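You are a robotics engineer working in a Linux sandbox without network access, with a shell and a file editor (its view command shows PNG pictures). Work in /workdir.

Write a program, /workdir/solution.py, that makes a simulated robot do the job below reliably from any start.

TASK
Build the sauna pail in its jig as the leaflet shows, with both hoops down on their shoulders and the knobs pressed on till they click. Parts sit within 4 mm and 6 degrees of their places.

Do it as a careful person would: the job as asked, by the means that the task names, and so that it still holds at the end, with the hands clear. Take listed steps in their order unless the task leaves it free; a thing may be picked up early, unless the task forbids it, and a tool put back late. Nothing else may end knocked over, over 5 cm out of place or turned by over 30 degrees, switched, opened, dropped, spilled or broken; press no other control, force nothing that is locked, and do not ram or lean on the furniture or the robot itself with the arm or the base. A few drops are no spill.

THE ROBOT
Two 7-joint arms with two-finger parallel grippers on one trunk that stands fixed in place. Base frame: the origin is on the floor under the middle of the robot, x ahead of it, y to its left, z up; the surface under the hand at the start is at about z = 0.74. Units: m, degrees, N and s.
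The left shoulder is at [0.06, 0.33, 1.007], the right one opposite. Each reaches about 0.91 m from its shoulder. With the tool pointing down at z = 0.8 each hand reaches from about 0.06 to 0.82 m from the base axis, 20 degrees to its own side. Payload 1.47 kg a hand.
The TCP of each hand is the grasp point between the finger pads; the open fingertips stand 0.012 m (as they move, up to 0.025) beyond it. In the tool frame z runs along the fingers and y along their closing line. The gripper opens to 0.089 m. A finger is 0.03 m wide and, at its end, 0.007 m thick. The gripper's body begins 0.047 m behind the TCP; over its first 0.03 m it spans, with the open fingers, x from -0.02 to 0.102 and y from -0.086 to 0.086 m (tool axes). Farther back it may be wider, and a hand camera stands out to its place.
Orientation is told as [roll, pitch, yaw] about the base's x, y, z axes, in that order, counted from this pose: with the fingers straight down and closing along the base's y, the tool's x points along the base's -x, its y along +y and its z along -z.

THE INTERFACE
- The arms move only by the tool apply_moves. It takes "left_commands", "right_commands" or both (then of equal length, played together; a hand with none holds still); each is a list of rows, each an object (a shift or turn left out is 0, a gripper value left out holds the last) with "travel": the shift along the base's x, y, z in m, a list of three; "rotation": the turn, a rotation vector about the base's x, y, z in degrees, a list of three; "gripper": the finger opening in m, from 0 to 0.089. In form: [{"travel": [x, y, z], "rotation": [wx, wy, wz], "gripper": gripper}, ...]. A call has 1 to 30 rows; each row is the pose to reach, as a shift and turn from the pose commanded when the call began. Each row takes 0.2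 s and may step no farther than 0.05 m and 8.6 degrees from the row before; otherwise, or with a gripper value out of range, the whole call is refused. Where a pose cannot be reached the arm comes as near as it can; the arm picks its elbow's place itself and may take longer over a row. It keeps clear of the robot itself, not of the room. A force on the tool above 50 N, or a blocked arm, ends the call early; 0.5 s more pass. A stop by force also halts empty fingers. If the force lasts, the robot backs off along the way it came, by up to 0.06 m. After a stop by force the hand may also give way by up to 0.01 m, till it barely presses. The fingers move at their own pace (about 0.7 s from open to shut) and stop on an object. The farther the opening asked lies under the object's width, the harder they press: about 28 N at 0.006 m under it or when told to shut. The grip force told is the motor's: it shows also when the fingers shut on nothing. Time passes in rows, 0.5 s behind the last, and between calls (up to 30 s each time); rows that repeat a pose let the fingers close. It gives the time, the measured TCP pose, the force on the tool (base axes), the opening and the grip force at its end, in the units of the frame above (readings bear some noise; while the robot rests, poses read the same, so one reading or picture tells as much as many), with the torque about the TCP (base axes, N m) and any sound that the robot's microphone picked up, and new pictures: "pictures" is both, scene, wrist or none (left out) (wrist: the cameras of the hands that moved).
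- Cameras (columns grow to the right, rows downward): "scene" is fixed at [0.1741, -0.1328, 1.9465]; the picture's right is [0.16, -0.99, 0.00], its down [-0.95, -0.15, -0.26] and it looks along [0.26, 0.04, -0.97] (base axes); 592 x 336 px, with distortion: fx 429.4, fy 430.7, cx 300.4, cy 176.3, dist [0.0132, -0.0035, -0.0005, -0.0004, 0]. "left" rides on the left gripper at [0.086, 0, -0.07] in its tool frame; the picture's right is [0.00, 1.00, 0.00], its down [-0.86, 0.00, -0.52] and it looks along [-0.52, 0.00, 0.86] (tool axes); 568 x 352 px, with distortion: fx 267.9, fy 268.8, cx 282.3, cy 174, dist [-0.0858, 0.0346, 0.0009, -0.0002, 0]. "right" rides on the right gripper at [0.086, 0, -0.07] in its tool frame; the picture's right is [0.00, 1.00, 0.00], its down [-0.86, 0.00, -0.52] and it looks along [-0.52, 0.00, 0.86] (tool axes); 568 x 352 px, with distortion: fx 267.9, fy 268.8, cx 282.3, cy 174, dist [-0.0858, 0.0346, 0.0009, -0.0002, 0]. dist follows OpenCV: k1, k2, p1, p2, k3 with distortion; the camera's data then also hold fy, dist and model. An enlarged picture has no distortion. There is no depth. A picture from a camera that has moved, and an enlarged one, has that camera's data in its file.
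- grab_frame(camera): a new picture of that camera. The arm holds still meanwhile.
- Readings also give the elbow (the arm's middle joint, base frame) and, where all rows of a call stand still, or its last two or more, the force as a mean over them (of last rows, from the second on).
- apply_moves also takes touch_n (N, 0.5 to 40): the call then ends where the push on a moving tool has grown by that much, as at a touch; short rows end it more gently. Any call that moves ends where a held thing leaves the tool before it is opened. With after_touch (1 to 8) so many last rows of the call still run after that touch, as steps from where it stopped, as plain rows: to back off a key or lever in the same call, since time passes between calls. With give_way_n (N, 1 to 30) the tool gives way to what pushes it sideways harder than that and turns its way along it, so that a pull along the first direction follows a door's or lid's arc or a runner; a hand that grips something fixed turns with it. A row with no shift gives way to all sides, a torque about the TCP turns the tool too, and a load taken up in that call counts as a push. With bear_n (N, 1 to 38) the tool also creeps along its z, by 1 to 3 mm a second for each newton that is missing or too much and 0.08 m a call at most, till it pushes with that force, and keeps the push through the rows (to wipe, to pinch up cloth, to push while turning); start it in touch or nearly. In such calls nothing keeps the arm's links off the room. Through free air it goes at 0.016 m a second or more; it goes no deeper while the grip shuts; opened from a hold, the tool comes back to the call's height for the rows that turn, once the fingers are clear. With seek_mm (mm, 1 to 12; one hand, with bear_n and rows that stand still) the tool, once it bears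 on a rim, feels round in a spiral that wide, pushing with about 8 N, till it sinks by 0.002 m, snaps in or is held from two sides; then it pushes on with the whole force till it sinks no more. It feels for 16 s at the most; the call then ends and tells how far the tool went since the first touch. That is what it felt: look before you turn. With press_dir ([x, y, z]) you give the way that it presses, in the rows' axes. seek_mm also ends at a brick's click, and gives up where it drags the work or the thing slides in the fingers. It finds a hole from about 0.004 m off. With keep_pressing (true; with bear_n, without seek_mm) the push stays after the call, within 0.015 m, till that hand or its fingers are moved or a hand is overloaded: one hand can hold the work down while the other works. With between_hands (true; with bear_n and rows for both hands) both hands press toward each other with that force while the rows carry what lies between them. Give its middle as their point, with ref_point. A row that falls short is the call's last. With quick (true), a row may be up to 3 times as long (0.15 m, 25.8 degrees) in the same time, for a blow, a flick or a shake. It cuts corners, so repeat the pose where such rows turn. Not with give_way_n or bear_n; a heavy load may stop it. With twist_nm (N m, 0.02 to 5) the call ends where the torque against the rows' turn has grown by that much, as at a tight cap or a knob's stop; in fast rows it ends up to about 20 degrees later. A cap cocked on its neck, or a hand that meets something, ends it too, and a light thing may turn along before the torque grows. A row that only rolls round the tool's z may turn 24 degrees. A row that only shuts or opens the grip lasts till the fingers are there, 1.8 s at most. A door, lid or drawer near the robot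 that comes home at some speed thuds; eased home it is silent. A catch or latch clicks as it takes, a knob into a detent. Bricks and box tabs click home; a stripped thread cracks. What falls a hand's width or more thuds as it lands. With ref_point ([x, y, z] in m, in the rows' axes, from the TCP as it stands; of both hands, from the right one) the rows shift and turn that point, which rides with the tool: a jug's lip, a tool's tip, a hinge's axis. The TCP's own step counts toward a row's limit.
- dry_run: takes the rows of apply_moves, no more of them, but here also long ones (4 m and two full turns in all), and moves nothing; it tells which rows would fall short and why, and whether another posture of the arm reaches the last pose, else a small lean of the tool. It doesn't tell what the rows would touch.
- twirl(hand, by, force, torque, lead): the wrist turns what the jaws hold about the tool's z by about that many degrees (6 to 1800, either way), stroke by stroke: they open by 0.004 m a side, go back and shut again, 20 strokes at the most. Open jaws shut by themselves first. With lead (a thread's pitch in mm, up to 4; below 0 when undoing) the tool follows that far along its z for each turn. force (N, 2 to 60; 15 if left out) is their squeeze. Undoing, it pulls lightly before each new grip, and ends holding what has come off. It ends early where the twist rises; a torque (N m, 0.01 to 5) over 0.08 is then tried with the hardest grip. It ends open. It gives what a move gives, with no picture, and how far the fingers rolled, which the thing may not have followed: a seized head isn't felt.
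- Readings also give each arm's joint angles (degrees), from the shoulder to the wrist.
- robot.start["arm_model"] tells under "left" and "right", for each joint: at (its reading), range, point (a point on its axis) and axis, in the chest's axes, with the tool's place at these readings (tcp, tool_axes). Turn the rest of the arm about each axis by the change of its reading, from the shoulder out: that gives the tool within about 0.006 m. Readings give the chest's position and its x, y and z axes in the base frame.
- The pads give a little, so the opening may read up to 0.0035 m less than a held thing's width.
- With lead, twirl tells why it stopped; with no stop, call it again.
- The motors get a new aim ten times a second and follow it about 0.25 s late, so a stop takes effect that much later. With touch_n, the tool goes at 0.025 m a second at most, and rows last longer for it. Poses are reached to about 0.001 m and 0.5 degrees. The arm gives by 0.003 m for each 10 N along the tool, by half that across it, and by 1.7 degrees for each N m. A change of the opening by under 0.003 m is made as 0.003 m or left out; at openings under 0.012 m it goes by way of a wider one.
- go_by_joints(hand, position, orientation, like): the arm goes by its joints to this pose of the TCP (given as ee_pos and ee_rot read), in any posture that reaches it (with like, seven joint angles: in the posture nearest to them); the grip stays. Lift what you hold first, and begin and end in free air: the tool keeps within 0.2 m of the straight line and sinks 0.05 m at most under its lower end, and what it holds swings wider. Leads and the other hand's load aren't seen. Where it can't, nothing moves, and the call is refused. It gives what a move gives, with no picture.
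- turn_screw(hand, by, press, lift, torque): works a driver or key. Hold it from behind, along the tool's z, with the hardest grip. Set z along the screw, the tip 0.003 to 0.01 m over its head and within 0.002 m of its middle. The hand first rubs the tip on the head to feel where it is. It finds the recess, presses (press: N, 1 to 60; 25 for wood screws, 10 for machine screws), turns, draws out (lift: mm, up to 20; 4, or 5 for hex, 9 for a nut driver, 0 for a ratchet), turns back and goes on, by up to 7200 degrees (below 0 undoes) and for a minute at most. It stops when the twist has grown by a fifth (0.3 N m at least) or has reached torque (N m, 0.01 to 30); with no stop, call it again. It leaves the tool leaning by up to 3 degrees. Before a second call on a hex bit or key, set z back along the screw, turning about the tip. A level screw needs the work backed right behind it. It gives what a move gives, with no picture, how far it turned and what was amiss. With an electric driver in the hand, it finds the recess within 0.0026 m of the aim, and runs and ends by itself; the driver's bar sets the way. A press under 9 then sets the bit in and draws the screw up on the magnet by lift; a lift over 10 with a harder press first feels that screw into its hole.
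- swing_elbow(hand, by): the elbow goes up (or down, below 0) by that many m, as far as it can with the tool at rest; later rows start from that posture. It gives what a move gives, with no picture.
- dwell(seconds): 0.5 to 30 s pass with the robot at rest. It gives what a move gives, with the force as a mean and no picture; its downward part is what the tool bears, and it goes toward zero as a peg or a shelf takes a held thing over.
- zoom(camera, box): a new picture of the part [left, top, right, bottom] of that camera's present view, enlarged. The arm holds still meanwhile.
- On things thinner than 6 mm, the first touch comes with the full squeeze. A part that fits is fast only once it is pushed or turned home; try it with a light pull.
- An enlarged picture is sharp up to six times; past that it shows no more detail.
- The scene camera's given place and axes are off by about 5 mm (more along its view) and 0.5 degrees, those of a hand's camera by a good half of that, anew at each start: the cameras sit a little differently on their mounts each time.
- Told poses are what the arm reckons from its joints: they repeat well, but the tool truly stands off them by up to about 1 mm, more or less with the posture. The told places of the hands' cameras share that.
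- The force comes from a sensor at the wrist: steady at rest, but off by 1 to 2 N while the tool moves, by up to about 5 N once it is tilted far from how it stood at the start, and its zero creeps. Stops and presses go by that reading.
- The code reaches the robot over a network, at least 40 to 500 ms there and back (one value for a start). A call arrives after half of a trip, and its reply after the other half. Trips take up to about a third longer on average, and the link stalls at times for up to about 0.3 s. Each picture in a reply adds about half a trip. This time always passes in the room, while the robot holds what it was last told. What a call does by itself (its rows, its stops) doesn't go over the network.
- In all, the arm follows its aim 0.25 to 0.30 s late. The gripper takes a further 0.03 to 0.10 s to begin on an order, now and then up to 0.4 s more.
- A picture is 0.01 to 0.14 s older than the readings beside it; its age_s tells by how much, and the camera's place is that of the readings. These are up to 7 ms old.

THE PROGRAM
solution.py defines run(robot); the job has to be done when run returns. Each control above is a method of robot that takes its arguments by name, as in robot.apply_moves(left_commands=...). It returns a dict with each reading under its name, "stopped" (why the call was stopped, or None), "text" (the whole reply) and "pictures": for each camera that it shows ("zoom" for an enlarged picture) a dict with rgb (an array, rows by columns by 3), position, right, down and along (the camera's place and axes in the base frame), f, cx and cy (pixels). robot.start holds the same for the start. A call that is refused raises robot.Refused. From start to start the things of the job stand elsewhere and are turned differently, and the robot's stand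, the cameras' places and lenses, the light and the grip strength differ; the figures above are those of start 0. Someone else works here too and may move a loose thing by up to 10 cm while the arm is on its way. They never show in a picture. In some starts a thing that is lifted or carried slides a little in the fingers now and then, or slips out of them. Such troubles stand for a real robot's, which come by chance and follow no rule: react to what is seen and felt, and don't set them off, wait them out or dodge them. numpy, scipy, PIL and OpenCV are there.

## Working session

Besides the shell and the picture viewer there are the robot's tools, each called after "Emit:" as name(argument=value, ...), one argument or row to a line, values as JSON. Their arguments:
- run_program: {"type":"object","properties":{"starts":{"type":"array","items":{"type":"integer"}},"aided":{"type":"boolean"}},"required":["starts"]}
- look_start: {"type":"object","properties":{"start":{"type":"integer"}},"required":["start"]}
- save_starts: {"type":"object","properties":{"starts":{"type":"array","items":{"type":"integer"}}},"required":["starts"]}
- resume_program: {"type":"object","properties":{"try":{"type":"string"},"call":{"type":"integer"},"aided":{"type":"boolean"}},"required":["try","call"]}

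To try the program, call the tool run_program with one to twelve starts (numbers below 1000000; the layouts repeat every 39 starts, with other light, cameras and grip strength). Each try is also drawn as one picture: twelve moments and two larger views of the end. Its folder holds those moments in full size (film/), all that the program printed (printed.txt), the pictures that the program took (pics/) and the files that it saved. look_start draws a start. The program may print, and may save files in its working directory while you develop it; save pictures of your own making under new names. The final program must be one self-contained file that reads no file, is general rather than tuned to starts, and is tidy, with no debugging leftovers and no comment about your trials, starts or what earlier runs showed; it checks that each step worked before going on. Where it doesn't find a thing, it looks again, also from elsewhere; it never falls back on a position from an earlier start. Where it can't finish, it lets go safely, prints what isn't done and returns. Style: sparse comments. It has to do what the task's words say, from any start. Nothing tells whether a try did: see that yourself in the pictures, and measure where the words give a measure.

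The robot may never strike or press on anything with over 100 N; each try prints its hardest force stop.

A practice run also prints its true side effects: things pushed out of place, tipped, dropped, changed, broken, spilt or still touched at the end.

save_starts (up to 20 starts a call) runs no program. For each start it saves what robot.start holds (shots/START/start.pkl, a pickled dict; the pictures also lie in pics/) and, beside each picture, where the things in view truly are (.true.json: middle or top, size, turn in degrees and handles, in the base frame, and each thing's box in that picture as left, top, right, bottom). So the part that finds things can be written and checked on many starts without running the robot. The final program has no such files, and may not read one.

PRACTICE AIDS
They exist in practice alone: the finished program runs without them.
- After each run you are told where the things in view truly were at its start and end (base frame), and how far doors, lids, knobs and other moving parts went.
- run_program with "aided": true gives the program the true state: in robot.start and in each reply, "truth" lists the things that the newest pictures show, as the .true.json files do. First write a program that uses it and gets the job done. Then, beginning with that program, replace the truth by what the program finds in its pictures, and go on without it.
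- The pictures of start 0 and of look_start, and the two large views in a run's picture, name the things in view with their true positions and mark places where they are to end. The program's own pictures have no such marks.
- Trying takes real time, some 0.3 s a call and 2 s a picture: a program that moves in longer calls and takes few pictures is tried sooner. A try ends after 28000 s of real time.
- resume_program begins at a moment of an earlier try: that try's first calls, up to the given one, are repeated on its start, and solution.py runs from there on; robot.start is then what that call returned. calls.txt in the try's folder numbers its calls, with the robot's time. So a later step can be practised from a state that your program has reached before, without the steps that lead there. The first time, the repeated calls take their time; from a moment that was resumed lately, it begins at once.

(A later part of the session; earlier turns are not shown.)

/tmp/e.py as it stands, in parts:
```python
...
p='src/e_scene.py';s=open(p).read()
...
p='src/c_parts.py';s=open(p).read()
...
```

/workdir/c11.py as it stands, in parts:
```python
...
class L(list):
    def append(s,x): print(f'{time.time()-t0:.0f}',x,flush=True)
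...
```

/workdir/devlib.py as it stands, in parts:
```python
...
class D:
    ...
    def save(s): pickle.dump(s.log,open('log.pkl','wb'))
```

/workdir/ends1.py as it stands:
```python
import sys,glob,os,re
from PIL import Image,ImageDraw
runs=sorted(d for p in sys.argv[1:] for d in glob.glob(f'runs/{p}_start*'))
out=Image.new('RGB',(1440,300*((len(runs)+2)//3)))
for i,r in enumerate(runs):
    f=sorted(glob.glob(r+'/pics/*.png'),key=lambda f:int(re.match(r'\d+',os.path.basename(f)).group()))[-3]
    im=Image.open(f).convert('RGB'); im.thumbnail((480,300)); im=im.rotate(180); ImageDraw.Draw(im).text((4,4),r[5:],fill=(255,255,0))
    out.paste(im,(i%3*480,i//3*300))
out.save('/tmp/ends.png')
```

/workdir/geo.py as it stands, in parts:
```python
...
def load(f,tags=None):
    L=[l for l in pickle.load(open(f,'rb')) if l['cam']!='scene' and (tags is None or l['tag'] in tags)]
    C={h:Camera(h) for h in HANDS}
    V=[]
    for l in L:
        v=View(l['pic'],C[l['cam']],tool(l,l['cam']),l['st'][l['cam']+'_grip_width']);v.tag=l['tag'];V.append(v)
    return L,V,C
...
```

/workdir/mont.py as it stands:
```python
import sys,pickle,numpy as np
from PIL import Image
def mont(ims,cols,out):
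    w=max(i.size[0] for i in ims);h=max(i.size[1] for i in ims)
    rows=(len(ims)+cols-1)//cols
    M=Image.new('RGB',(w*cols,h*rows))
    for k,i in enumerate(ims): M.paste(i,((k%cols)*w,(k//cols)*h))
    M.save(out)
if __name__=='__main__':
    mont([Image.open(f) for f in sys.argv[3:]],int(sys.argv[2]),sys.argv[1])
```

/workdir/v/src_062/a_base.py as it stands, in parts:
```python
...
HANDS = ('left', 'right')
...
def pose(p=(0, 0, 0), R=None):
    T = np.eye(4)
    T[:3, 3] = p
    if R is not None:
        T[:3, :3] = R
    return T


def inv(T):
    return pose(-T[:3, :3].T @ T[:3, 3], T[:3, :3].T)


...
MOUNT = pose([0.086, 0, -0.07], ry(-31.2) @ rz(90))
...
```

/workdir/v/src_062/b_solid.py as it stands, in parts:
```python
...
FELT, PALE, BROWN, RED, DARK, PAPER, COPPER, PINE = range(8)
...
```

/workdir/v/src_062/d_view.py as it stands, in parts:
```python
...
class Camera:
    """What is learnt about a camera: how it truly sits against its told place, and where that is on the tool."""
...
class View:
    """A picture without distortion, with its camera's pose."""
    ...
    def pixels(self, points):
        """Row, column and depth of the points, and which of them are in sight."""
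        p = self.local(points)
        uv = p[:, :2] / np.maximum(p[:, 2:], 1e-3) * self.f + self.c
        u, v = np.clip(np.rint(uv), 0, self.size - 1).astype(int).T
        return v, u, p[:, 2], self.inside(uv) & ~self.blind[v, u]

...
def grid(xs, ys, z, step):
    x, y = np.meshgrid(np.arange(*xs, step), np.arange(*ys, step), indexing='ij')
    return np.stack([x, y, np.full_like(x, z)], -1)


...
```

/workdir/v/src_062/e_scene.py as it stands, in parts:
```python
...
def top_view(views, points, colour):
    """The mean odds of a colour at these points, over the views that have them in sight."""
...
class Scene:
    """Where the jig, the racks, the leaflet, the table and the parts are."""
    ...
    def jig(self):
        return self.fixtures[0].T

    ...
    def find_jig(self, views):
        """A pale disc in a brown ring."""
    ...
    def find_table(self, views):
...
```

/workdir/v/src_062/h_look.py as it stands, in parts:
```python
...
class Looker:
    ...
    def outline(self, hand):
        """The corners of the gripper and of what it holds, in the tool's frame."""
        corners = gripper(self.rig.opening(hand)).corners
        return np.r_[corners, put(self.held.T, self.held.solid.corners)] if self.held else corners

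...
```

View /tmp/ends.png

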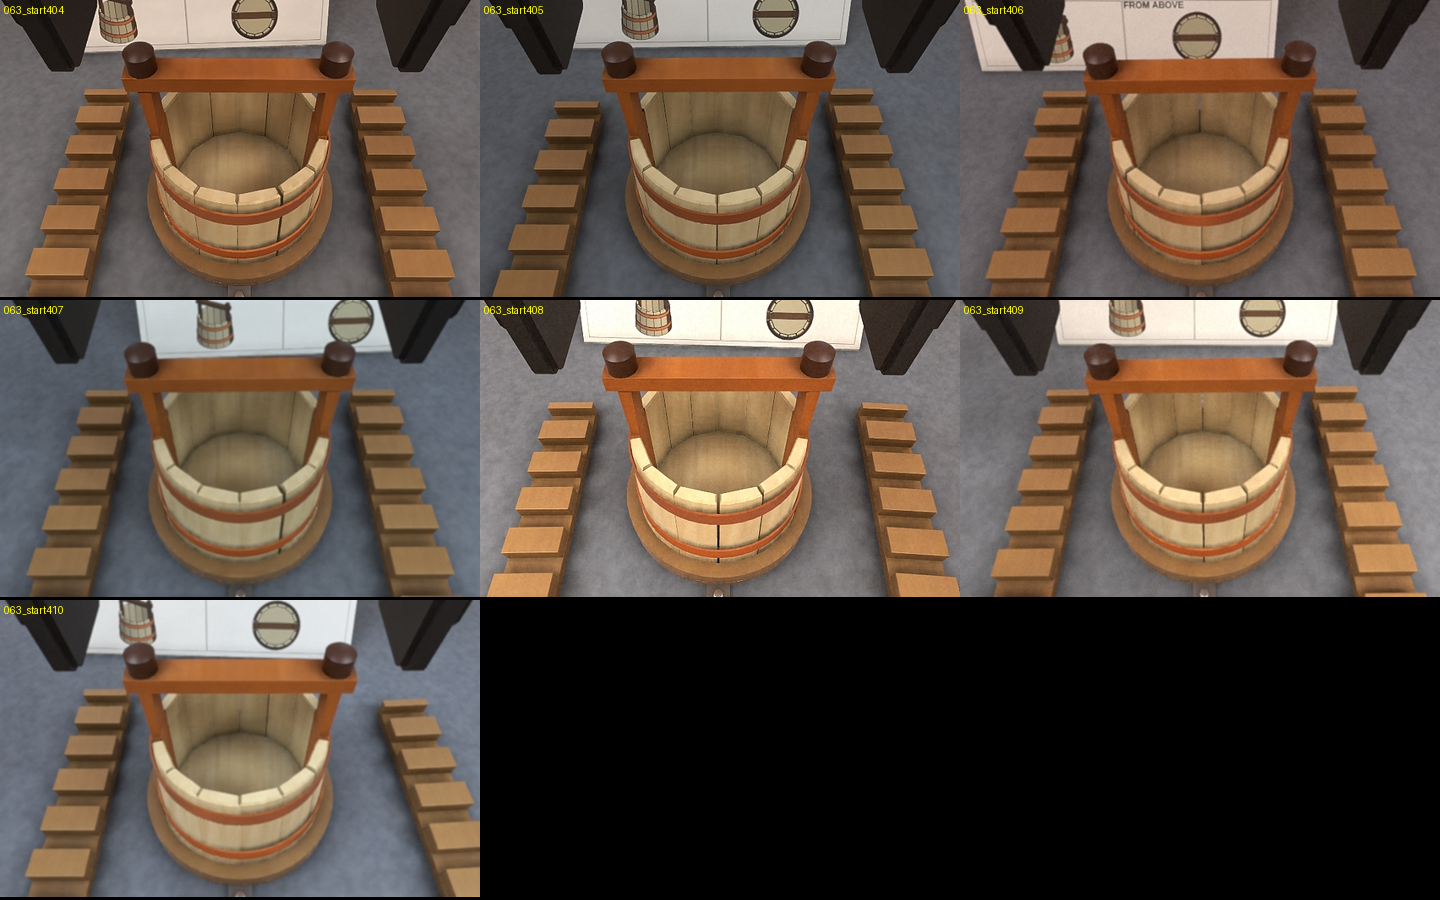

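```bash
cd /workdir && cmp solution.py v/final_062.py && wc -l solution.py && grep -n "print(\|open(\|pickle\|truth\|imwrite\|DEV\|\.note(\|\.mark(\|\.fault(" solution.py; echo ---; grep -n "^import\|^from" solution.py; echo ---; grep -n "#" solution.py | grep -v "# ------" | cut -c1-150; echo ---; head -20 solution.py; python - <<'EOF'
import ast,re,collections
s=open('/workdir/solution.py').read();t=ast.parse(s)
names=[n.name for n in ast.walk(t) if isinstance(n,(ast.FunctionDef,ast.ClassDef))]
for n in t.body:
    if isinstance(n,ast.Assign):
        names+=[x.id for tt in n.targets for x in ast.walk(tt) if isinstance(x,ast.Name)]
print('unused',[n for n in set(names) if len(re.findall(r'\b'+n+r'\b',s))<2])
for f in ast.walk(t):
    if isinstance(f,ast.FunctionDef):
        st={x.id for x in ast.walk(f) if isinstance(x,ast.Name) and isinstance(x.ctx,ast.Store)}
        ld={x.id for x in ast.walk(f) if isinstance(x,ast.Name) and isinstance(x.ctx,ast.Load)}
        u=st-ld-{'_'}
        if u: print(f.name,u)
EOF
```

```text
2465 solution.py
2446:                print(f'Looking again: {mishap}.')
2457:        print('Not in place: ' + ', '.join(undone) + '.' if undone else 'The pail is built.')
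---
2:import contextlib
3:import copy
4:import functools
5:import itertools
7:import cv2
8:import numpy as np
9:from scipy import ndimage
10:from scipy.spatial import ConvexHull, cKDTree
11:from scipy.spatial.transform import Rotation
---
95:REACH = 0.638       # shoulder to wrist
275:APOTHEM = 68.7      # pail's axis to a stave's inner face, at its foot
277:LEAN = 1.6          # degrees by which the inner face leans inward
287:LYING = ry(-88.4), ry(93.5), ry(90) @ rz(102.9), ry(90) @ rz(-102.9)       # a stave on its face, back or edges
288:KNOB_LEANS = 0, 90, 141, 180        # a knob on its foot, on its side, on its rim and dome, on its dome
356:# Log red/green, blue/green and green, less the felt's: class, share, mean, spread, correlations.
1312:CEILING = TABLE + 0.26      # above this, nothing on the table is in the way
1315:BRINK = 0.17                # what falls nearer than this to the table's edge may go over it
1316:TOPPLING = [pose(R=ry(-lean)) for lean in (20, 40, 60, 75)]       # a stave falls inward if it falls
1744:# Eye and target of the left camera, from the jig; the right one takes their mirror images.
1984:                rig.move(hand, rig.arm[hand].eased(shifted(rig.tool(hand), 0.1 * UP)), step=0.01)     # it may hang low
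2123:HOVER, OVER_BASE = 0.145, 0.025      # heights of a stave's foot above the groove's floor
2445:            except (Mishap, ValueError) as mishap:      # the latter from a fit that is left with nothing to go on
---
"""Builds the stave pail in its jig: staves, two hoops, handle bar and knobs, in the leaflet's order."""
import contextlib
import copy
import functools
import itertools

import cv2
import numpy as np
from scipy import ndimage
from scipy.spatial import ConvexHull, cKDTree
from scipy.spatial.transform import Rotation

HANDS = ('left', 'right')
UP = np.array([0.0, 0.0, 1.0])
MM = 1e-3
TABLE = 0.74


class Mishap(Exception):
    """A step went wrong; the table needs a new look."""
unused ['run']
settle_knob {'worth'}
```

Emit:
run_program(
  starts=[411,412,413,414,415,416,417],
)

```text
start 411: the program ran to its end; ended at 3381 s after 1682 calls; force stops 0; side effects: none; picture: runs/064_start411/film.png
truly, at the start (base frame, m): tall brown stave middle [0.31, -0.157, 0.839], turned 103.0 degrees; short pale stave middle [0.284, -0.201, 0.802], turned -84.0 degrees; short pale stave middle [0.66, 0.018, 0.802], turned -12.0 degrees; short pale stave middle [0.607, -0.165, 0.802], turned 27.0 degrees; short pale stave middle [0.308, -0.419, 0.802], turned -178.0 degrees; short pale stave middle [0.676, -0.33, 0.802], turned 43.0 degrees; short pale stave middle [0.32, -0.315, 0.802], turned -110.0 degrees; tall brown stave middle [0.286, -0.007, 0.839], turned 39.0 degrees; short pale stave middle [0.666, 0.125, 0.802], turned -149.0 degrees; short pale stave middle [0.285, 0.26, 0.802], turned 141.0 degrees; short pale stave middle [0.391, -0.187, 0.802], turned 96.0 degrees; short pale stave middle [0.296, 0.187, 0.802],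 turned 83.0 degrees; short pale stave middle [0.262, 0.085, 0.802], turned -36.0 degrees; short pale stave middle [0.349, -0.035, 0.802], turned 164.0 degrees; wide copper hoop middle [0.608, 0.332, 0.748], turned -46.0 degrees; narrow copper hoop middle [0.439, -0.455, 0.748], turned -107.0 degrees
truly, at the end (base frame, m): tall brown stave middle [0.481, -0.004, 0.849], turned 89.0 degrees; short pale stave middle [0.422, -0.031, 0.812], turned 140.0 degrees; short pale stave middle [0.554, -0.096, 0.812], turned -13.0 degrees; short pale stave middle [0.513, -0.011, 0.812], turned 64.0 degrees; short pale stave middle [0.448, -0.011, 0.812], turned 115.0 degrees; short pale stave middle [0.539, -0.032, 0.812], turned 39.0 degrees; short pale stave middle [0.421, -0.127, 0.812], turned -141.0 degrees; tall brown stave middle [0.48, -0.155, 0.849], turned -90.0 degrees; short pale stave middle [0.405, -0.094, 0.812], turned -167.0 degrees; short pale stave middle [0.407, -0.061, 0.812], turned 167.0 degrees; short pale stave middle [0.539, -0.127, 0.812], turned -38.0 degrees; short pale stave middle [0.448, -0.148, 0.812], turned -116.0 degrees; short pale stave middle [0.513, -0.147, 0.812], turned -64.0 degrees; short pale stave middle [0.554, -0.062, 0.812], turned 13.0 degrees; wide copper hoop middle [0.479, -0.079, 0.788], turned 19.0 degrees; narrow copper hoop middle [0.48, -0.079, 0.854], turned 133.0 degrees
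Looking again: something has turned up.
Looking again: something has turned up.
Looking again: stopped in row 6 (left hand): the held thing left the tool; the commanded pose is now the measured one.
Looking again: something has turned up.
Looking again: something has turned up.
Looking again: something has turned up.
Looking again: something has turned up.
Looking again: something has turned up.
Looking again: something has turned up.
Looking again: something has turned up.
Looking again: something has turned up.
Looking again: something has turned up.
Looking again: something has turned up.
Looking again: something has turned up.
Looking again: something has turned up.
Looking again: something has turned up.
The pail is built.

start 412: the program ran to its end; ended at 1342 s after 805 calls; force stops 0; side effects: none; picture: runs/064_start412/film.png
truly, at the start (base frame, m): tall brown stave middle [0.612, -0.035, 0.839], turned -158.0 degrees; short pale stave middle [0.282, -0.363, 0.802], turned -132.0 degrees; short pale stave middle [0.496, -0.195, 0.802], turned 109.0 degrees; short pale stave middle [0.404, -0.503, 0.802], turned -13.0 degrees; short pale stave middle [0.295, -0.018, 0.802], turned -132.0 degrees; short pale stave middle [0.293, 0.04, 0.802], turned -91.0 degrees; short pale stave middle [0.563, -0.196, 0.802], turned -120.0 degrees; tall brown stave middle [0.668, -0.149, 0.839], turned 164.0 degrees; short pale stave middle [0.304, -0.078, 0.802], turned 4.0 degrees; short pale stave middle [0.415, 0.137, 0.802], turned 89.0 degrees; short pale stave middle [0.278, -0.148, 0.802], turned -153.0 degrees; short pale stave middle [0.294, 0.274, 0.802], turned -93.0 degrees; short pale stave middle [0.375, 0.018, 0.802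], turned -146.0 degrees; short pale stave middle [0.326, 0.095, 0.814], turned 0.0 degrees; wide copper hoop middle [0.544, 0.274, 0.748], turned 95.0 degrees; narrow copper hoop middle [0.584, -0.393, 0.748], turned 92.0 degrees
truly, at the end (base frame, m): tall brown stave middle [0.481, -0.005, 0.849], turned 90.0 degrees; short pale stave middle [0.514, -0.148, 0.812], turned -64.0 degrees; short pale stave middle [0.406, -0.095, 0.812], turned -167.0 degrees; short pale stave middle [0.407, -0.061, 0.812], turned 167.0 degrees; short pale stave middle [0.539, -0.127, 0.812], turned -38.0 degrees; short pale stave middle [0.539, -0.033, 0.812], turned 39.0 degrees; short pale stave middle [0.422, -0.128, 0.812], turned -141.0 degrees; tall brown stave middle [0.481, -0.155, 0.849], turned -90.0 degrees; short pale stave middle [0.554, -0.063, 0.812], turned 13.0 degrees; short pale stave middle [0.422, -0.032, 0.812], turned 141.0 degrees; short pale stave middle [0.513, -0.012, 0.812], turned 65.0 degrees; short pale stave middle [0.448, -0.011, 0.812], turned 115.0 degrees; short pale stave middle [0.449, -0.149, 0.812], turned -116.0 degrees; short pale stave middle [0.554, -0.097, 0.812], turned -13.0 degrees; wide copper hoop middle [0.479, -0.08, 0.789], turned 157.0 degrees; narrow copper hoop middle [0.481, -0.08, 0.854], turned 178.0 degrees
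The pail is built.

start 413: the program ran to its end; ended at 1646 s after 907 calls; force stops 0; side effects: none; picture: runs/064_start413/film.png
truly, at the start (base frame, m): tall brown stave middle [0.533, -0.441, 0.839], turned 119.0 degrees; short pale stave middle [0.647, -0.449, 0.802], turned 164.0 degrees; short pale stave middle [0.433, -0.431, 0.802], turned 106.0 degrees; short pale stave middle [0.293, -0.384, 0.802], turned -14.0 degrees; short pale stave middle [0.453, -0.304, 0.749], turned 178.0 degrees; short pale stave middle [0.663, -0.237, 0.802], turned 131.0 degrees; tall brown stave middle [0.628, -0.152, 0.839], turned -6.0 degrees; short pale stave middle [0.302, -0.151, 0.802], turned 148.0 degrees; short pale stave middle [0.639, 0.109, 0.802], turned -163.0 degrees; short pale stave middle [0.286, 0.154, 0.802], turned 176.0 degrees; short pale stave middle [0.359, -0.293, 0.802], turned -158.0 degrees; short pale stave middle [0.487, -0.067, 0.802], turned -114.0 degrees; short pale stave middle [0.281, -0.227, 0.802], turned 36.0 degrees; wide copper hoop middle [0.517, 0.142, 0.748], turned -90.0 degrees; narrow copper hoop middle [0.563, -0.632, 0.748], turned 53.0 degrees; pail handle bar middle [0.383, 0.185, 0.747], turned -98.0 degrees
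truly, at the end (base frame, m): tall brown stave middle [0.481, -0.104, 0.85], turned 90.0 degrees; short pale stave middle [0.554, -0.163, 0.812], turned 13.0 degrees; short pale stave middle [0.421, -0.227, 0.812], turned -141.0 degrees; short pale stave middle [0.448, -0.112, 0.812], turned 116.0 degrees; short pale stave middle [0.407, -0.198, 0.812], turned -167.0 degrees; short pale stave middle [0.554, -0.197, 0.812], turned -14.0 degrees; short pale stave middle [0.54, -0.133, 0.812], turned 38.0 degrees; tall brown stave middle [0.48, -0.256, 0.849], turned -91.0 degrees; short pale stave middle [0.514, -0.112, 0.812], turned 64.0 degrees; short pale stave middle [0.422, -0.133, 0.812], turned 141.0 degrees; short pale stave middle [0.513, -0.248, 0.812], turned -64.0 degrees; short pale stave middle [0.447, -0.248, 0.812], turned -116.0 degrees; short pale stave middle [0.407, -0.164, 0.812], turned 167.0 degrees; short pale stave middle [0.539, -0.227, 0.812], turned -39.0 degrees; wide copper hoop middle [0.481, -0.18, 0.788], turned 107.0 degrees; narrow copper hoop middle [0.481, -0.18, 0.854], turned 44.0 degrees
The pail is built.

start 414: the program ran to its end; ended at 1519 s after 936 calls; force stops 0; side effects: none; picture: runs/064_start414/film.png
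truly, at the start (base frame, m): tall brown stave middle [0.575, -0.378, 0.839], turned 11.0 degrees; short pale stave middle [0.635, -0.389, 0.802], turned 26.0 degrees; short pale stave middle [0.62, 0.038, 0.802], turned -111.0 degrees; short pale stave middle [0.293, -0.096, 0.802], turned 85.0 degrees; short pale stave middle [0.654, -0.24, 0.802], turned 122.0 degrees; short pale stave middle [0.309, -0.03, 0.802], turned -167.0 degrees; short pale stave middle [0.487, -0.394, 0.802], turned -83.0 degrees; tall brown stave middle [0.375, 0.044, 0.839], turned 97.0 degrees; short pale stave middle [0.544, 0.204, 0.757], turned 14.0 degrees; short pale stave middle [0.361, -0.141, 0.802], turned 39.0 degrees; short pale stave middle [0.625, -0.079, 0.802], turned 115.0 degrees; short pale stave middle [0.611, -0.152, 0.802], turned 78.0 degrees; short pale stave middle [0.373, -0.202, 0.802], turned -88.0 degrees; short pale stave middle [0.497, 0.148, 0.802], turned -119.0 degrees; wide copper hoop middle [0.643, 0.321, 0.748], turned 19.0 degrees; narrow copper hoop middle [0.39, -0.558, 0.748], turned -19.0 degrees
truly, at the end (base frame, m): tall brown stave middle [0.482, -0.155, 0.849], turned -89.0 degrees; short pale stave middle [0.406, -0.063, 0.812], turned 167.0 degrees; short pale stave middle [0.553, -0.095, 0.812], turned -12.0 degrees; short pale stave middle [0.512, -0.012, 0.813], turned 65.0 degrees; short pale stave middle [0.447, -0.012, 0.812], turned 116.0 degrees; short pale stave middle [0.514, -0.148, 0.812], turned -63.0 degrees; short pale stave middle [0.421, -0.128, 0.812], turned -141.0 degrees; tall brown stave middle [0.479, -0.005, 0.849], turned 90.0 degrees; short pale stave middle [0.406, -0.097, 0.812], turned -166.0 degrees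; short pale stave middle [0.538, -0.032, 0.812], turned 39.0 degrees; short pale stave middle [0.553, -0.062, 0.812], turned 13.0 degrees; short pale stave middle [0.449, -0.15, 0.813], turned -114.0 degrees; short pale stave middle [0.54, -0.127, 0.812], turned -38.0 degrees; short pale stave middle [0.421, -0.033, 0.812], turned 141.0 degrees; wide copper hoop middle [0.48, -0.08, 0.788], turned 109.0 degrees; narrow copper hoop middle [0.479, -0.08, 0.854], turned -118.0 degrees
Looking again: something has turned up.
Looking again: something has turned up.
The pail is built.

start 415: the program ran to its end; ended at 2204 s after 1208 calls; force stops 0; side effects: none; picture: runs/064_start415/film.png
truly, at the start (base frame, m): tall brown stave middle [0.573, -0.227, 0.764], turned -67.0 degrees; short pale stave middle [0.446, -0.383, 0.802], turned -41.0 degrees; short pale stave middle [0.576, -0.363, 0.802], turned 52.0 degrees; short pale stave middle [0.58, -0.446, 0.802], turned 72.0 degrees; short pale stave middle [0.281, -0.429, 0.802], turned 41.0 degrees; short pale stave middle [0.641, -0.42, 0.802], turned 11.0 degrees; short pale stave middle [0.614, -0.172, 0.802], turned -139.0 degrees; tall brown stave middle [0.64, 0.159, 0.839], turned -136.0 degrees; short pale stave middle [0.279, 0.041, 0.802], turned 93.0 degrees; short pale stave middle [0.613, -0.02, 0.802], turned 1.0 degrees; short pale stave middle [0.366, -0.031, 0.802], turned -143.0 degrees; short pale stave middle [0.28, -0.168, 0.802], turned 74.0 degrees; short pale stave middle [0.347, 0.16, 0.802], turned -51.0 degrees; short pale stave middle [0.47, 0.137, 0.802], turned 124.0 degrees; wide copper hoop middle [0.484, 0.267, 0.748], turned 7.0 degrees; narrow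 copper hoop middle [0.43, -0.567, 0.748], turned 155.0 degrees
truly, at the end (base frame, m): tall brown stave middle [0.481, -0.205, 0.849], turned -90.0 degrees; short pale stave middle [0.554, -0.146, 0.812], turned -12.0 degrees; short pale stave middle [0.406, -0.148, 0.812], turned -167.0 degrees; short pale stave middle [0.448, -0.198, 0.812], turned -115.0 degrees; short pale stave middle [0.54, -0.177, 0.812], turned -38.0 degrees; short pale stave middle [0.421, -0.177, 0.812], turned -141.0 degrees; short pale stave middle [0.406, -0.114, 0.812], turned 168.0 degrees; tall brown stave middle [0.479, -0.054, 0.85], turned 91.0 degrees; short pale stave middle [0.512, -0.061, 0.813], turned 65.0 degrees; short pale stave middle [0.447, -0.062, 0.812], turned 116.0 degrees; short pale stave middle [0.554, -0.112, 0.812], turned 14.0 degrees; short pale stave middle [0.538, -0.082, 0.812], turned 40.0 degrees; short pale stave middle [0.514, -0.198, 0.812], turned -63.0 degrees; short pale stave middle [0.42, -0.084, 0.812], turned 142.0 degrees; wide copper hoop middle [0.48, -0.13, 0.788], turned -44.0 degrees; narrow copper hoop middle [0.48, -0.13, 0.854], turned 14.0 degrees
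Looking again: something has turned up.
Looking again: stopped in row 7 (right hand): the held thing left the tool; the commanded pose is now the measured one.
Looking again: stopped in row 5 (left hand): the held thing left the tool; the commanded pose is now the measured one.
Looking again: stopped in row 14 (left hand): the held thing left the tool; the commanded pose is now the measured one.
The pail is built.

start 416: the program ran to its end; ended at 1655 s after 911 calls; force stops 0; side effects: none; picture: runs/064_start416/film.png
truly, at the start (base frame, m): tall brown stave middle [0.746, -0.246, 0.839], turned -157.0 degrees; short pale stave middle [0.442, -0.258, 0.802], turned 133.0 degrees; short pale stave middle [0.396, -0.137, 0.802], turned -26.0 degrees; short pale stave middle [0.567, -0.011, 0.802], turned 77.0 degrees; short pale stave middle [0.639, -0.013, 0.802], turned -109.0 degrees; short pale stave middle [0.706, -0.222, 0.757], turned -171.0 degrees; short pale stave middle [0.642, -0.363, 0.749], turned 159.0 degrees; tall brown stave middle [0.655, 0.093, 0.839], turned -90.0 degrees; short pale stave middle [0.387, 0.082, 0.802], turned 57.0 degrees; short pale stave middle [0.72, -0.058, 0.802], turned -88.0 degrees; short pale stave middle [0.581, 0.088, 0.802], turned -70.0 degrees; short pale stave middle [0.773, -0.131, 0.802], turned -176.0 degrees; short pale stave middle [0.492, 0.141, 0.802], turned -14.0 degrees; short pale stave middle [0.417, -0.191, 0.802], turned 72.0 degrees; wide copper hoop middle [0.729, 0.278, 0.748], turned 142.0 degrees; narrow copper hoop middle [0.623, -0.548, 0.748], turned -166.0 degrees
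truly, at the end (base frame, m): tall brown stave middle [0.58, -0.206, 0.85], turned -90.0 degrees; short pale stave middle [0.639, -0.178, 0.812], turned -39.0 degrees; short pale stave middle [0.613, -0.199, 0.812], turned -64.0 degrees; short pale stave middle [0.547, -0.063, 0.812], turned 116.0 degrees; short pale stave middle [0.521, -0.083, 0.812], turned 141.0 degrees; short pale stave middle [0.506, -0.113, 0.812], turned 167.0 degrees; short pale stave middle [0.506, -0.147, 0.812], turned -168.0 degrees; tall brown stave middle [0.579, -0.055, 0.85], turned 90.0 degrees; short pale stave middle [0.612, -0.062, 0.813], turned 63.0 degrees; short pale stave middle [0.547, -0.199, 0.812], turned -116.0 degrees; short pale stave middle [0.654, -0.147, 0.812], turned -13.0 degrees; short pale stave middle [0.521, -0.178, 0.812], turned -141.0 degrees; short pale stave middle [0.653, -0.113, 0.812], turned 13.0 degrees; short pale stave middle [0.639, -0.083, 0.812], turned 39.0 degrees; wide copper hoop middle [0.58, -0.131, 0.788], turned 84.0 degrees; narrow copper hoop middle [0.579, -0.13, 0.854], turned -77.0 degrees
The pail is built.

start 417: the program ran to its end; ended at 3399 s after 1580 calls; force stops 0; side effects: none; picture: runs/064_start417/film.png
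truly, at the start (base frame, m): tall brown stave middle [0.667, -0.32, 0.776], turned 131.0 degrees; short pale stave middle [0.411, -0.28, 0.802], turned 23.0 degrees; short pale stave middle [0.742, -0.34, 0.783], turned -170.0 degrees; short pale stave middle [0.702, -0.295, 0.802], turned -170.0 degrees; short pale stave middle [0.374, -0.218, 0.802], turned 20.0 degrees; short pale stave middle [0.424, -0.421, 0.802], turned -143.0 degrees; short pale stave middle [0.466, -0.069, 0.802], turned 169.0 degrees; tall brown stave middle [0.623, -0.075, 0.839], turned 129.0 degrees; short pale stave middle [0.528, -0.298, 0.802], turned -95.0 degrees; short pale stave middle [0.373, 0.195, 0.802], turned -100.0 degrees; short pale stave middle [0.376, 0.244, 0.802], turned -3.0 degrees; short pale stave middle [0.355, -0.114, 0.802], turned 91.0 degrees; short pale stave middle [0.372, 0.069, 0.802], turned 175.0 degrees; short pale stave middle [0.675, -0.138, 0.802], turned -43.0 degrees; wide copper hoop middle [0.576, 0.233, 0.748], turned 70.0 degrees; narrow copper hoop middle [0.475, -0.639, 0.748], turned -133.0 degrees
truly, at the end (base frame, m): tall brown stave middle [0.53, -0.256, 0.849], turned -89.0 degrees; short pale stave middle [0.603, -0.164, 0.812], turned 13.0 degrees; short pale stave middle [0.456, -0.197, 0.812], turned -168.0 degrees; short pale stave middle [0.563, -0.248, 0.812], turned -64.0 degrees; short pale stave middle [0.588, -0.133, 0.812], turned 39.0 degrees; short pale stave middle [0.589, -0.227, 0.812], turned -39.0 degrees; short pale stave middle [0.498, -0.249, 0.812], turned -115.0 degrees; tall brown stave middle [0.529, -0.105, 0.849], turned 90.0 degrees; short pale stave middle [0.456, -0.164, 0.812], turned 167.0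 degrees; short pale stave middle [0.471, -0.228, 0.812], turned -141.0 degrees; short pale stave middle [0.497, -0.113, 0.812], turned 116.0 degrees; short pale stave middle [0.562, -0.112, 0.812], turned 65.0 degrees; short pale stave middle [0.603, -0.197, 0.812], turned -13.0 degrees; short pale stave middle [0.471, -0.134, 0.812], turned 142.0 degrees; wide copper hoop middle [0.53, -0.18, 0.788], turned -97.0 degrees; narrow copper hoop middle [0.531, -0.18, 0.854], turned 13.0 degrees
Looking again: something has turned up.
Looking again: something has turned up.
Looking again: something has turned up.
Looking again: something has turned up.
Looking again: something has turned up.
Looking again: something has turned up.
Looking again: something has turned up.
Looking again: something has turned up.
Looking again: something has turned up.
Looking again: no narrow hoop is in sight.
Looking again: something has turned up.
The pail is built.
```

```bash
cd /workdir && python ends1.py 064; cat > x20.py <<'EOF'
# the picture before each survey
import glob,json,os,re,sys,numpy as np
from PIL import Image,ImageDraw
ims=[]
for r in sys.argv[1:]:
    fs=sorted(glob.glob(f'runs/{r}/pics/*.json'),key=lambda f:int(re.match(r'\d+',os.path.basename(f)).group()))
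    P=[json.load(open(f)) for f in fs]
    pos=np.array([p['position']+p['along'] for p in P])
    first=[i for i in range(5,35) if 'zoom' not in fs[i]]
    calls=[l.split()[-1] for l in open(f'runs/{r}/calls.txt') if l[0].isdigit()]
    k=3;seq=[];
    idx=[j for j,c in enumerate(calls) if c in('grab_frame','zoom')]
    print(r,len(idx),len(fs)-3)
    sv=[calls[j]=='grab_frame' and calls[j-2]=='go_by_joints' and j+1<len(calls) and calls[j+1]=='go_by_joints' for j in idx]
    last=0
    for n in range(30,len(idx)-6):
        if all(sv[n:n+5]):
            if n-last>8:
                f=fs[n+3-1];im=Image.open(f[:-4]+'png').convert('RGB').rotate(180);im.thumbnail((378,235));ImageDraw.Draw(im).text((4,4),r[-3:]+' '+os.path.basename(f)+f' call {idx[n-1]+1}',fill=(255,255,0));ims.append(im)
            last=n
out=Image.new('RGB',(378*4,235*((len(ims)+3)//4)))
for j,im in enumerate(ims): out.paste(im,(j%4*378,j//4*235))
out.save('/tmp/s.png');print(len(ims))
EOF
python x20.py 064_start411 064_start417
```

```text
064_start411 412 412
064_start417 364 364
20
```

View /tmp/s.png

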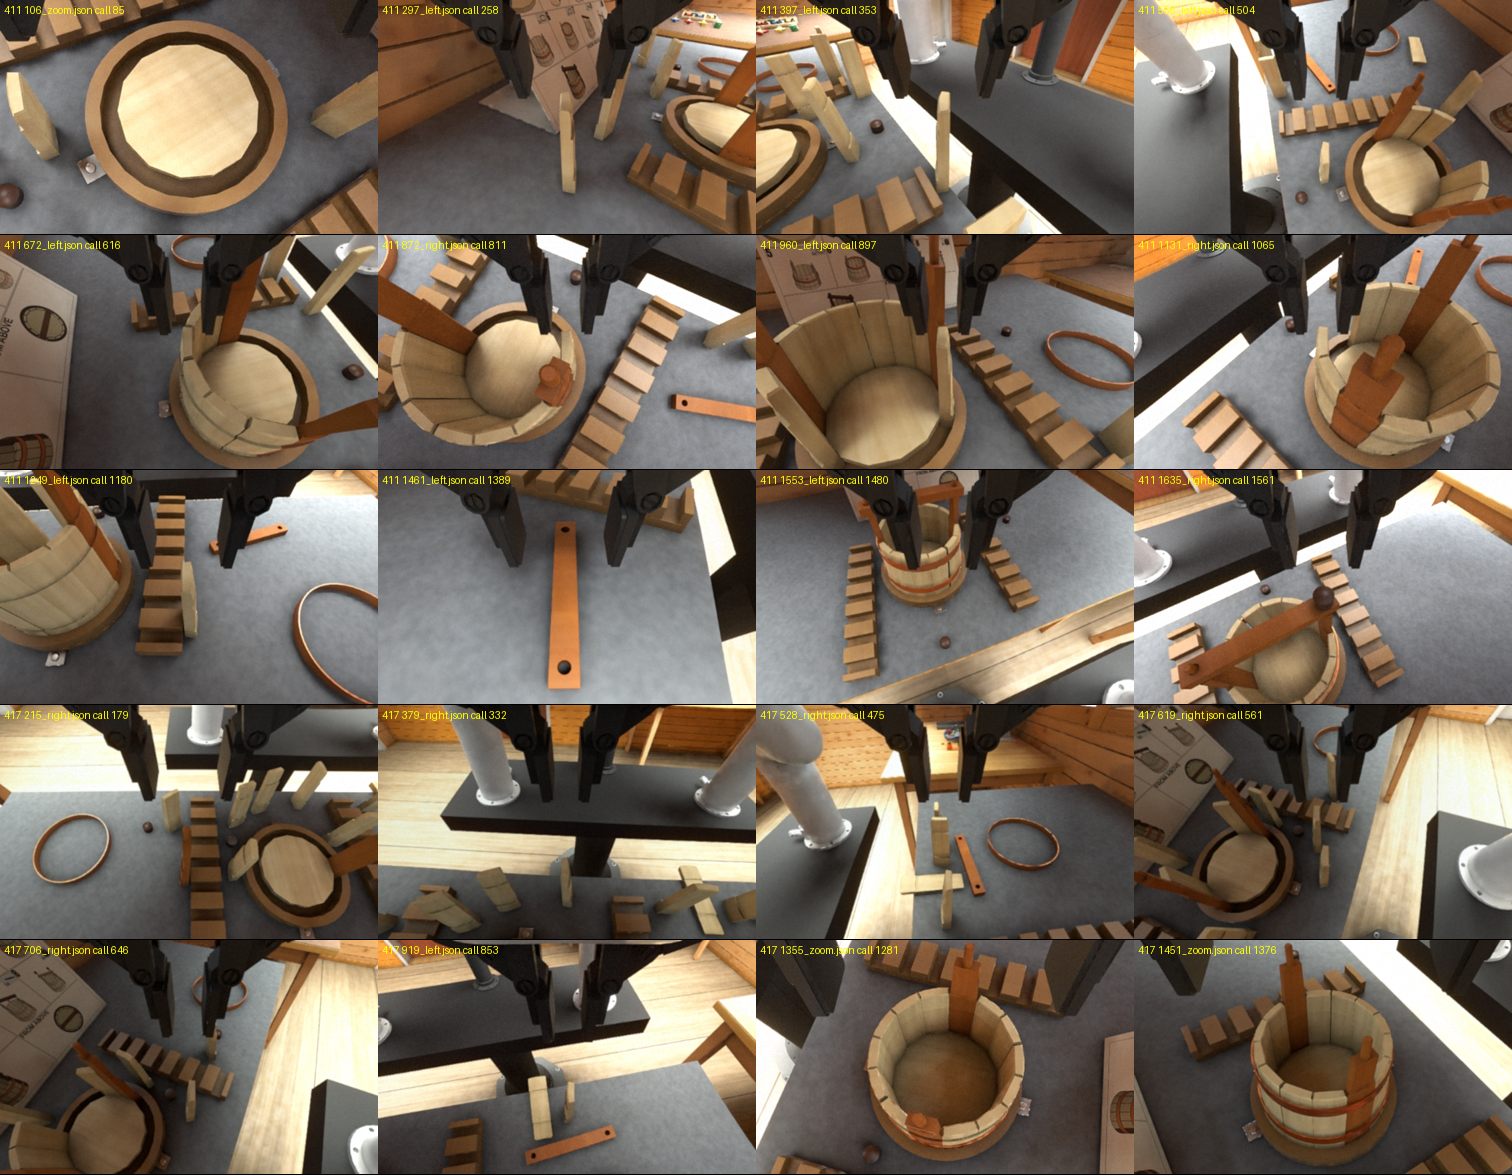

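View /tmp/ends.png

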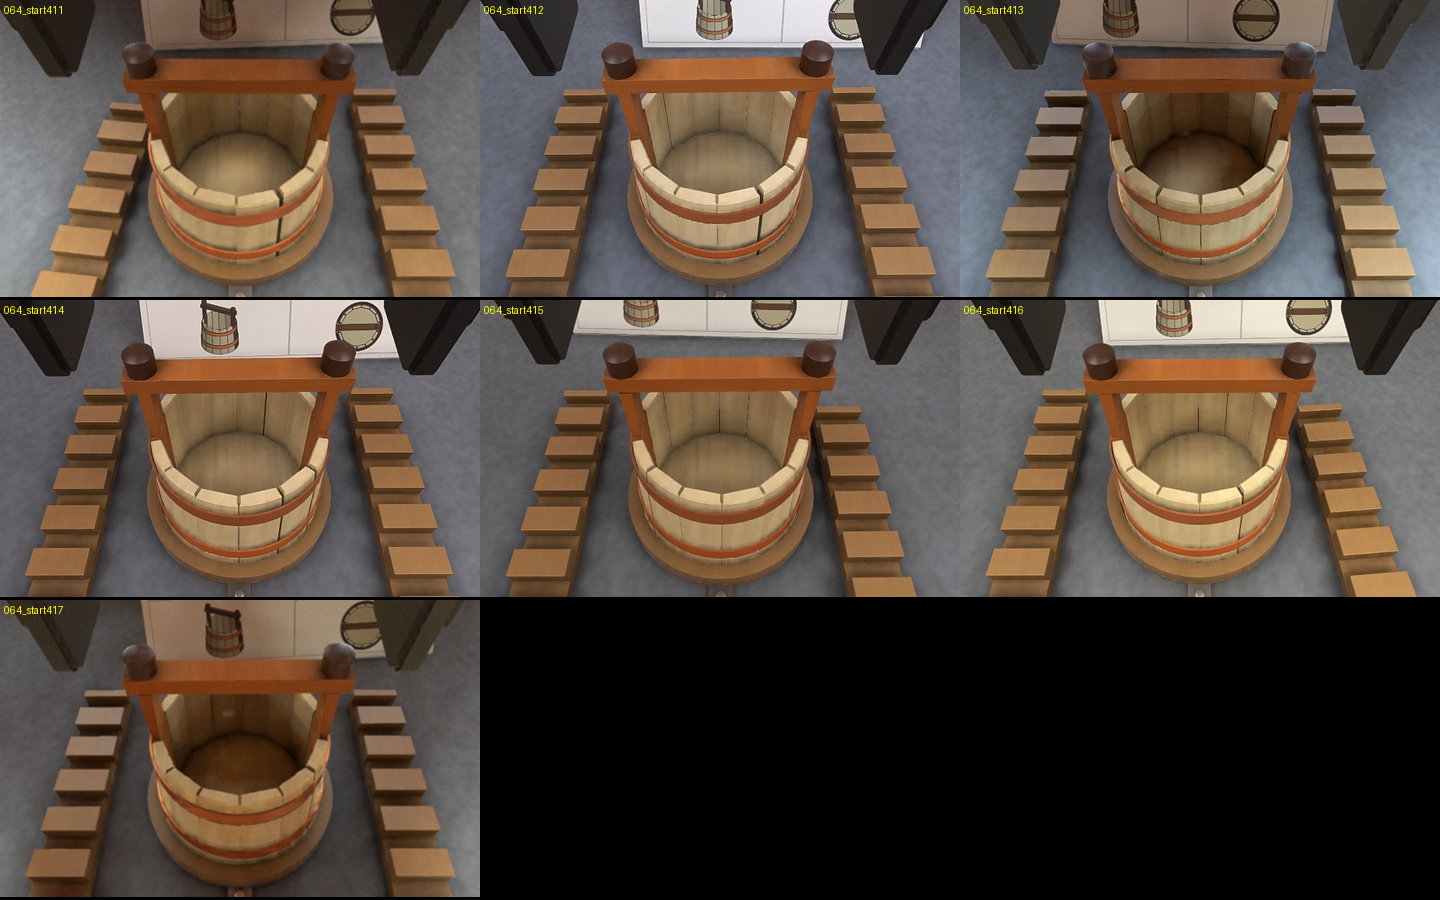

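```bash
cd /workdir && cat > x21.py <<'EOF'
from geo import *
import re
np.set_printoptions(suppress=True,legacy='1.25')
def survey(r):
    fs=sorted(glob.glob(f'runs/{r}/pics/*.json'),key=lambda f:int(re.match(r'\d+',os.path.basename(f)).group()))[3:]
    C={h:Camera(h) for h in HANDS};V=[];z=0;h='left'
    for f in fs[:30]:
        p=json.load(open(f));p['rgb']=np.array(Image.open(f[:-4]+'png').convert('RGB'))
        if 'zoom' not in f: h=f.split('_')[-1][:-5]
        told=pose(p['position'],Rotation.from_matrix(np.array([p['right'],p['down'],p['along']]).T).as_matrix())
        v=View(p,C[h],told@inv(MOUNT),0.089);v.z='zoom' in f;V.append(v)
    S=Scene();S.find_jig(V[:2]);W=[v for v in V[2:] if not v.z][:16]
    return S,W,[v for v in V if v.z],C
if __name__=='__main__':
    out={}
    for r in sorted(d[5:] for p in sys.argv[2:] for d in glob.glob(f'runs/{p}*')):
        S,W,Z,C=survey(r);S.find_table(W)
        pts=grid((0.0,1.3),(-1.2,1.2),S.table,0.008)
        tot,cnt=0,1e-3
        for v in W:
            a,b,_,seen=v.pixels(pts.reshape(-1,3));tot=tot+v.rgb[a,b]*seen[:,None].astype(float);cnt=cnt+seen
        out[r]=dict(felt=top_view(W,pts,FELT),rgb=(tot/cnt[:,None]).reshape(*pts.shape).astype(np.uint8),jig=S.jig,outline=S.outline,cnt=cnt.reshape(pts.shape[:2]))
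        print(r,(S.outline[0]+S.jig[:2,3]).round(3),(S.outline[1]+S.jig[:2,3]).round(3),'rel',S.outline[0].round(3),S.outline[1].round(3),flush=True)
    pickle.dump(out,open(sys.argv[1],'wb'))
EOF
(OMP_NUM_THREADS=1 python x21.py /tmp/t1.pkl 064 063 > /tmp/o1.txt &  OMP_NUM_THREADS=1 python x21.py /tmp/t2.pkl 062 059 > /tmp/o2.txt; wait); cat /tmp/o1.txt /tmp/o2.txt
```

```text
063_start404 [ 0.216 -0.72 ] [0.888 0.664] rel [-0.213 -0.689] [0.459 0.695]
063_start405 [ 0.216 -0.88 ] [0.896 0.512] rel [-0.214 -0.698] [0.466 0.694]
063_start406 [ 0.368 -0.672] [1.04  0.712] rel [-0.21  -0.691] [0.462 0.693]
063_start407 [ 0.368 -0.72 ] [1.04  0.664] rel [-0.211 -0.688] [0.461 0.696]
063_start408 [ 0.264 -0.712] [0.936 0.656] rel [-0.212 -0.68 ] [0.46  0.688]
063_start409 [ 0.216 -0.776] [0.888 0.6  ] rel [-0.211 -0.697] [0.461 0.679]
063_start410 [ 0.216 -0.776] [0.888 0.6  ] rel [-0.213 -0.698] [0.459 0.678]
064_start411 [ 0.152 -0.776] [0.888 0.616] rel [-0.328 -0.696] [0.408 0.696]
064_start412 [ 0.272 -0.768] [0.944 0.608] rel [-0.208 -0.685] [0.464 0.691]
064_start413 [ 0.272 -0.872] [0.88  0.512] rel [-0.209 -0.693] [0.399 0.691]
064_start414 [ 0.264 -0.776] [0.936 0.608] rel [-0.214 -0.697] [0.458 0.687]
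064_start415 [ 0.272 -0.816] [0.936 0.56 ] rel [-0.206 -0.682] [0.458 0.694]
064_start416 [ 0.368 -0.824] [1.04 0.56] rel [-0.208 -0.69 ] [0.464 0.694]
064_start417 [ 0.256 -0.872] [0.896 0.504] rel [-0.273 -0.694] [0.367 0.682]
059_start390 [ 0.32  -0.776] [1.    0.616] rel [-0.208 -0.695] [0.472 0.697]
059_start391 [ 0.264 -0.832] [0.928 0.552] rel [-0.211 -0.701] [0.453 0.683]
059_start392 [ 0.272 -0.821] [0.936 0.552] rel [-0.206 -0.685] [0.458 0.688]
059_start393 [ 0.216 -0.68 ] [0.904 0.712] rel [-0.213 -0.699] [0.475 0.693]
059_start394 [ 0.368 -0.72 ] [1.048 0.664] rel [-0.213 -0.69 ] [0.467 0.694]
059_start395 [ 0.216 -0.776] [0.896 0.608] rel [-0.215 -0.695] [0.465 0.689]
059_start396 [ 0.272 -0.768] [0.88  0.608] rel [-0.206 -0.686] [0.402 0.69 ]
062_start397 [ 0.216 -0.728] [0.896 0.664] rel [-0.209 -0.697] [0.471 0.695]
062_start398 [ 0.216 -0.72 ] [0.888 0.664] rel [-0.215 -0.686] [0.457 0.698]
062_start399 [ 0.32  -0.728] [0.992 0.648] rel [-0.209 -0.697] [0.463 0.679]
062_start400 [ 0.272 -0.776] [0.936 0.592] rel [-0.205 -0.694] [0.459 0.674]
062_start401 [ 0.32 -0.72] [0.992 0.664] rel [-0.207 -0.691] [0.465 0.693]
062_start402 [ 0.216 -0.824] [0.888 0.561] rel [-0.212 -0.69 ] [0.46  0.696]
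062_start403 [ 0.368 -0.776] [0.944 0.608] rel [-0.211 -0.695] [0.365 0.689]
```

```bash
cd /workdir && (OMP_NUM_THREADS=1 python x21.py /tmp/t3.pkl 057 056 055 054 053 052 051 050 > /tmp/o3.txt 2>&1; wc -l /tmp/o3.txt; grep -v "rel \[-0.2[01]" /tmp/o3.txt | tail); python - <<'EOF'
import pickle,numpy as np
from PIL import Image
from scipy import ndimage
D=pickle.load(open('/tmp/t1.pkl','rb'))
rows=[]
for r in ('064_start411','064_start417','064_start413','064_start414'):
    d=D[r];f=ndimage.binary_opening(d['felt']>0.62,iterations=2)
    rows.append(np.hstack([d['rgb'],np.dstack([d['felt']*255,d['felt']*255,d['felt']*255*~f]).astype(np.uint8)]))
im=Image.fromarray(np.vstack(rows));im.resize((im.width*2,im.height*2),0).save('/tmp/s.png')
EOF
```

```text
21 /tmp/o3.txt
    total, count = total + view.odds[colour][v, u] / 255 * seen, count + seen
                           ^^^^^^^^^
    val = self.func(instance)
  File "/workdir/src/d_view.py", line 61, in odds
    return colour_odds(cv2.GaussianBlur(self.rgb.astype(np.float32), (0, 0), 0.6), self.camera.felt)
                                                                                   ^^^^^^^^^^^^^^^^
  File "/workdir/src/d_view.py", line 20, in felt
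    swatches = np.concatenate(self.swatches)
ValueError: need at least one array to concatenate
```

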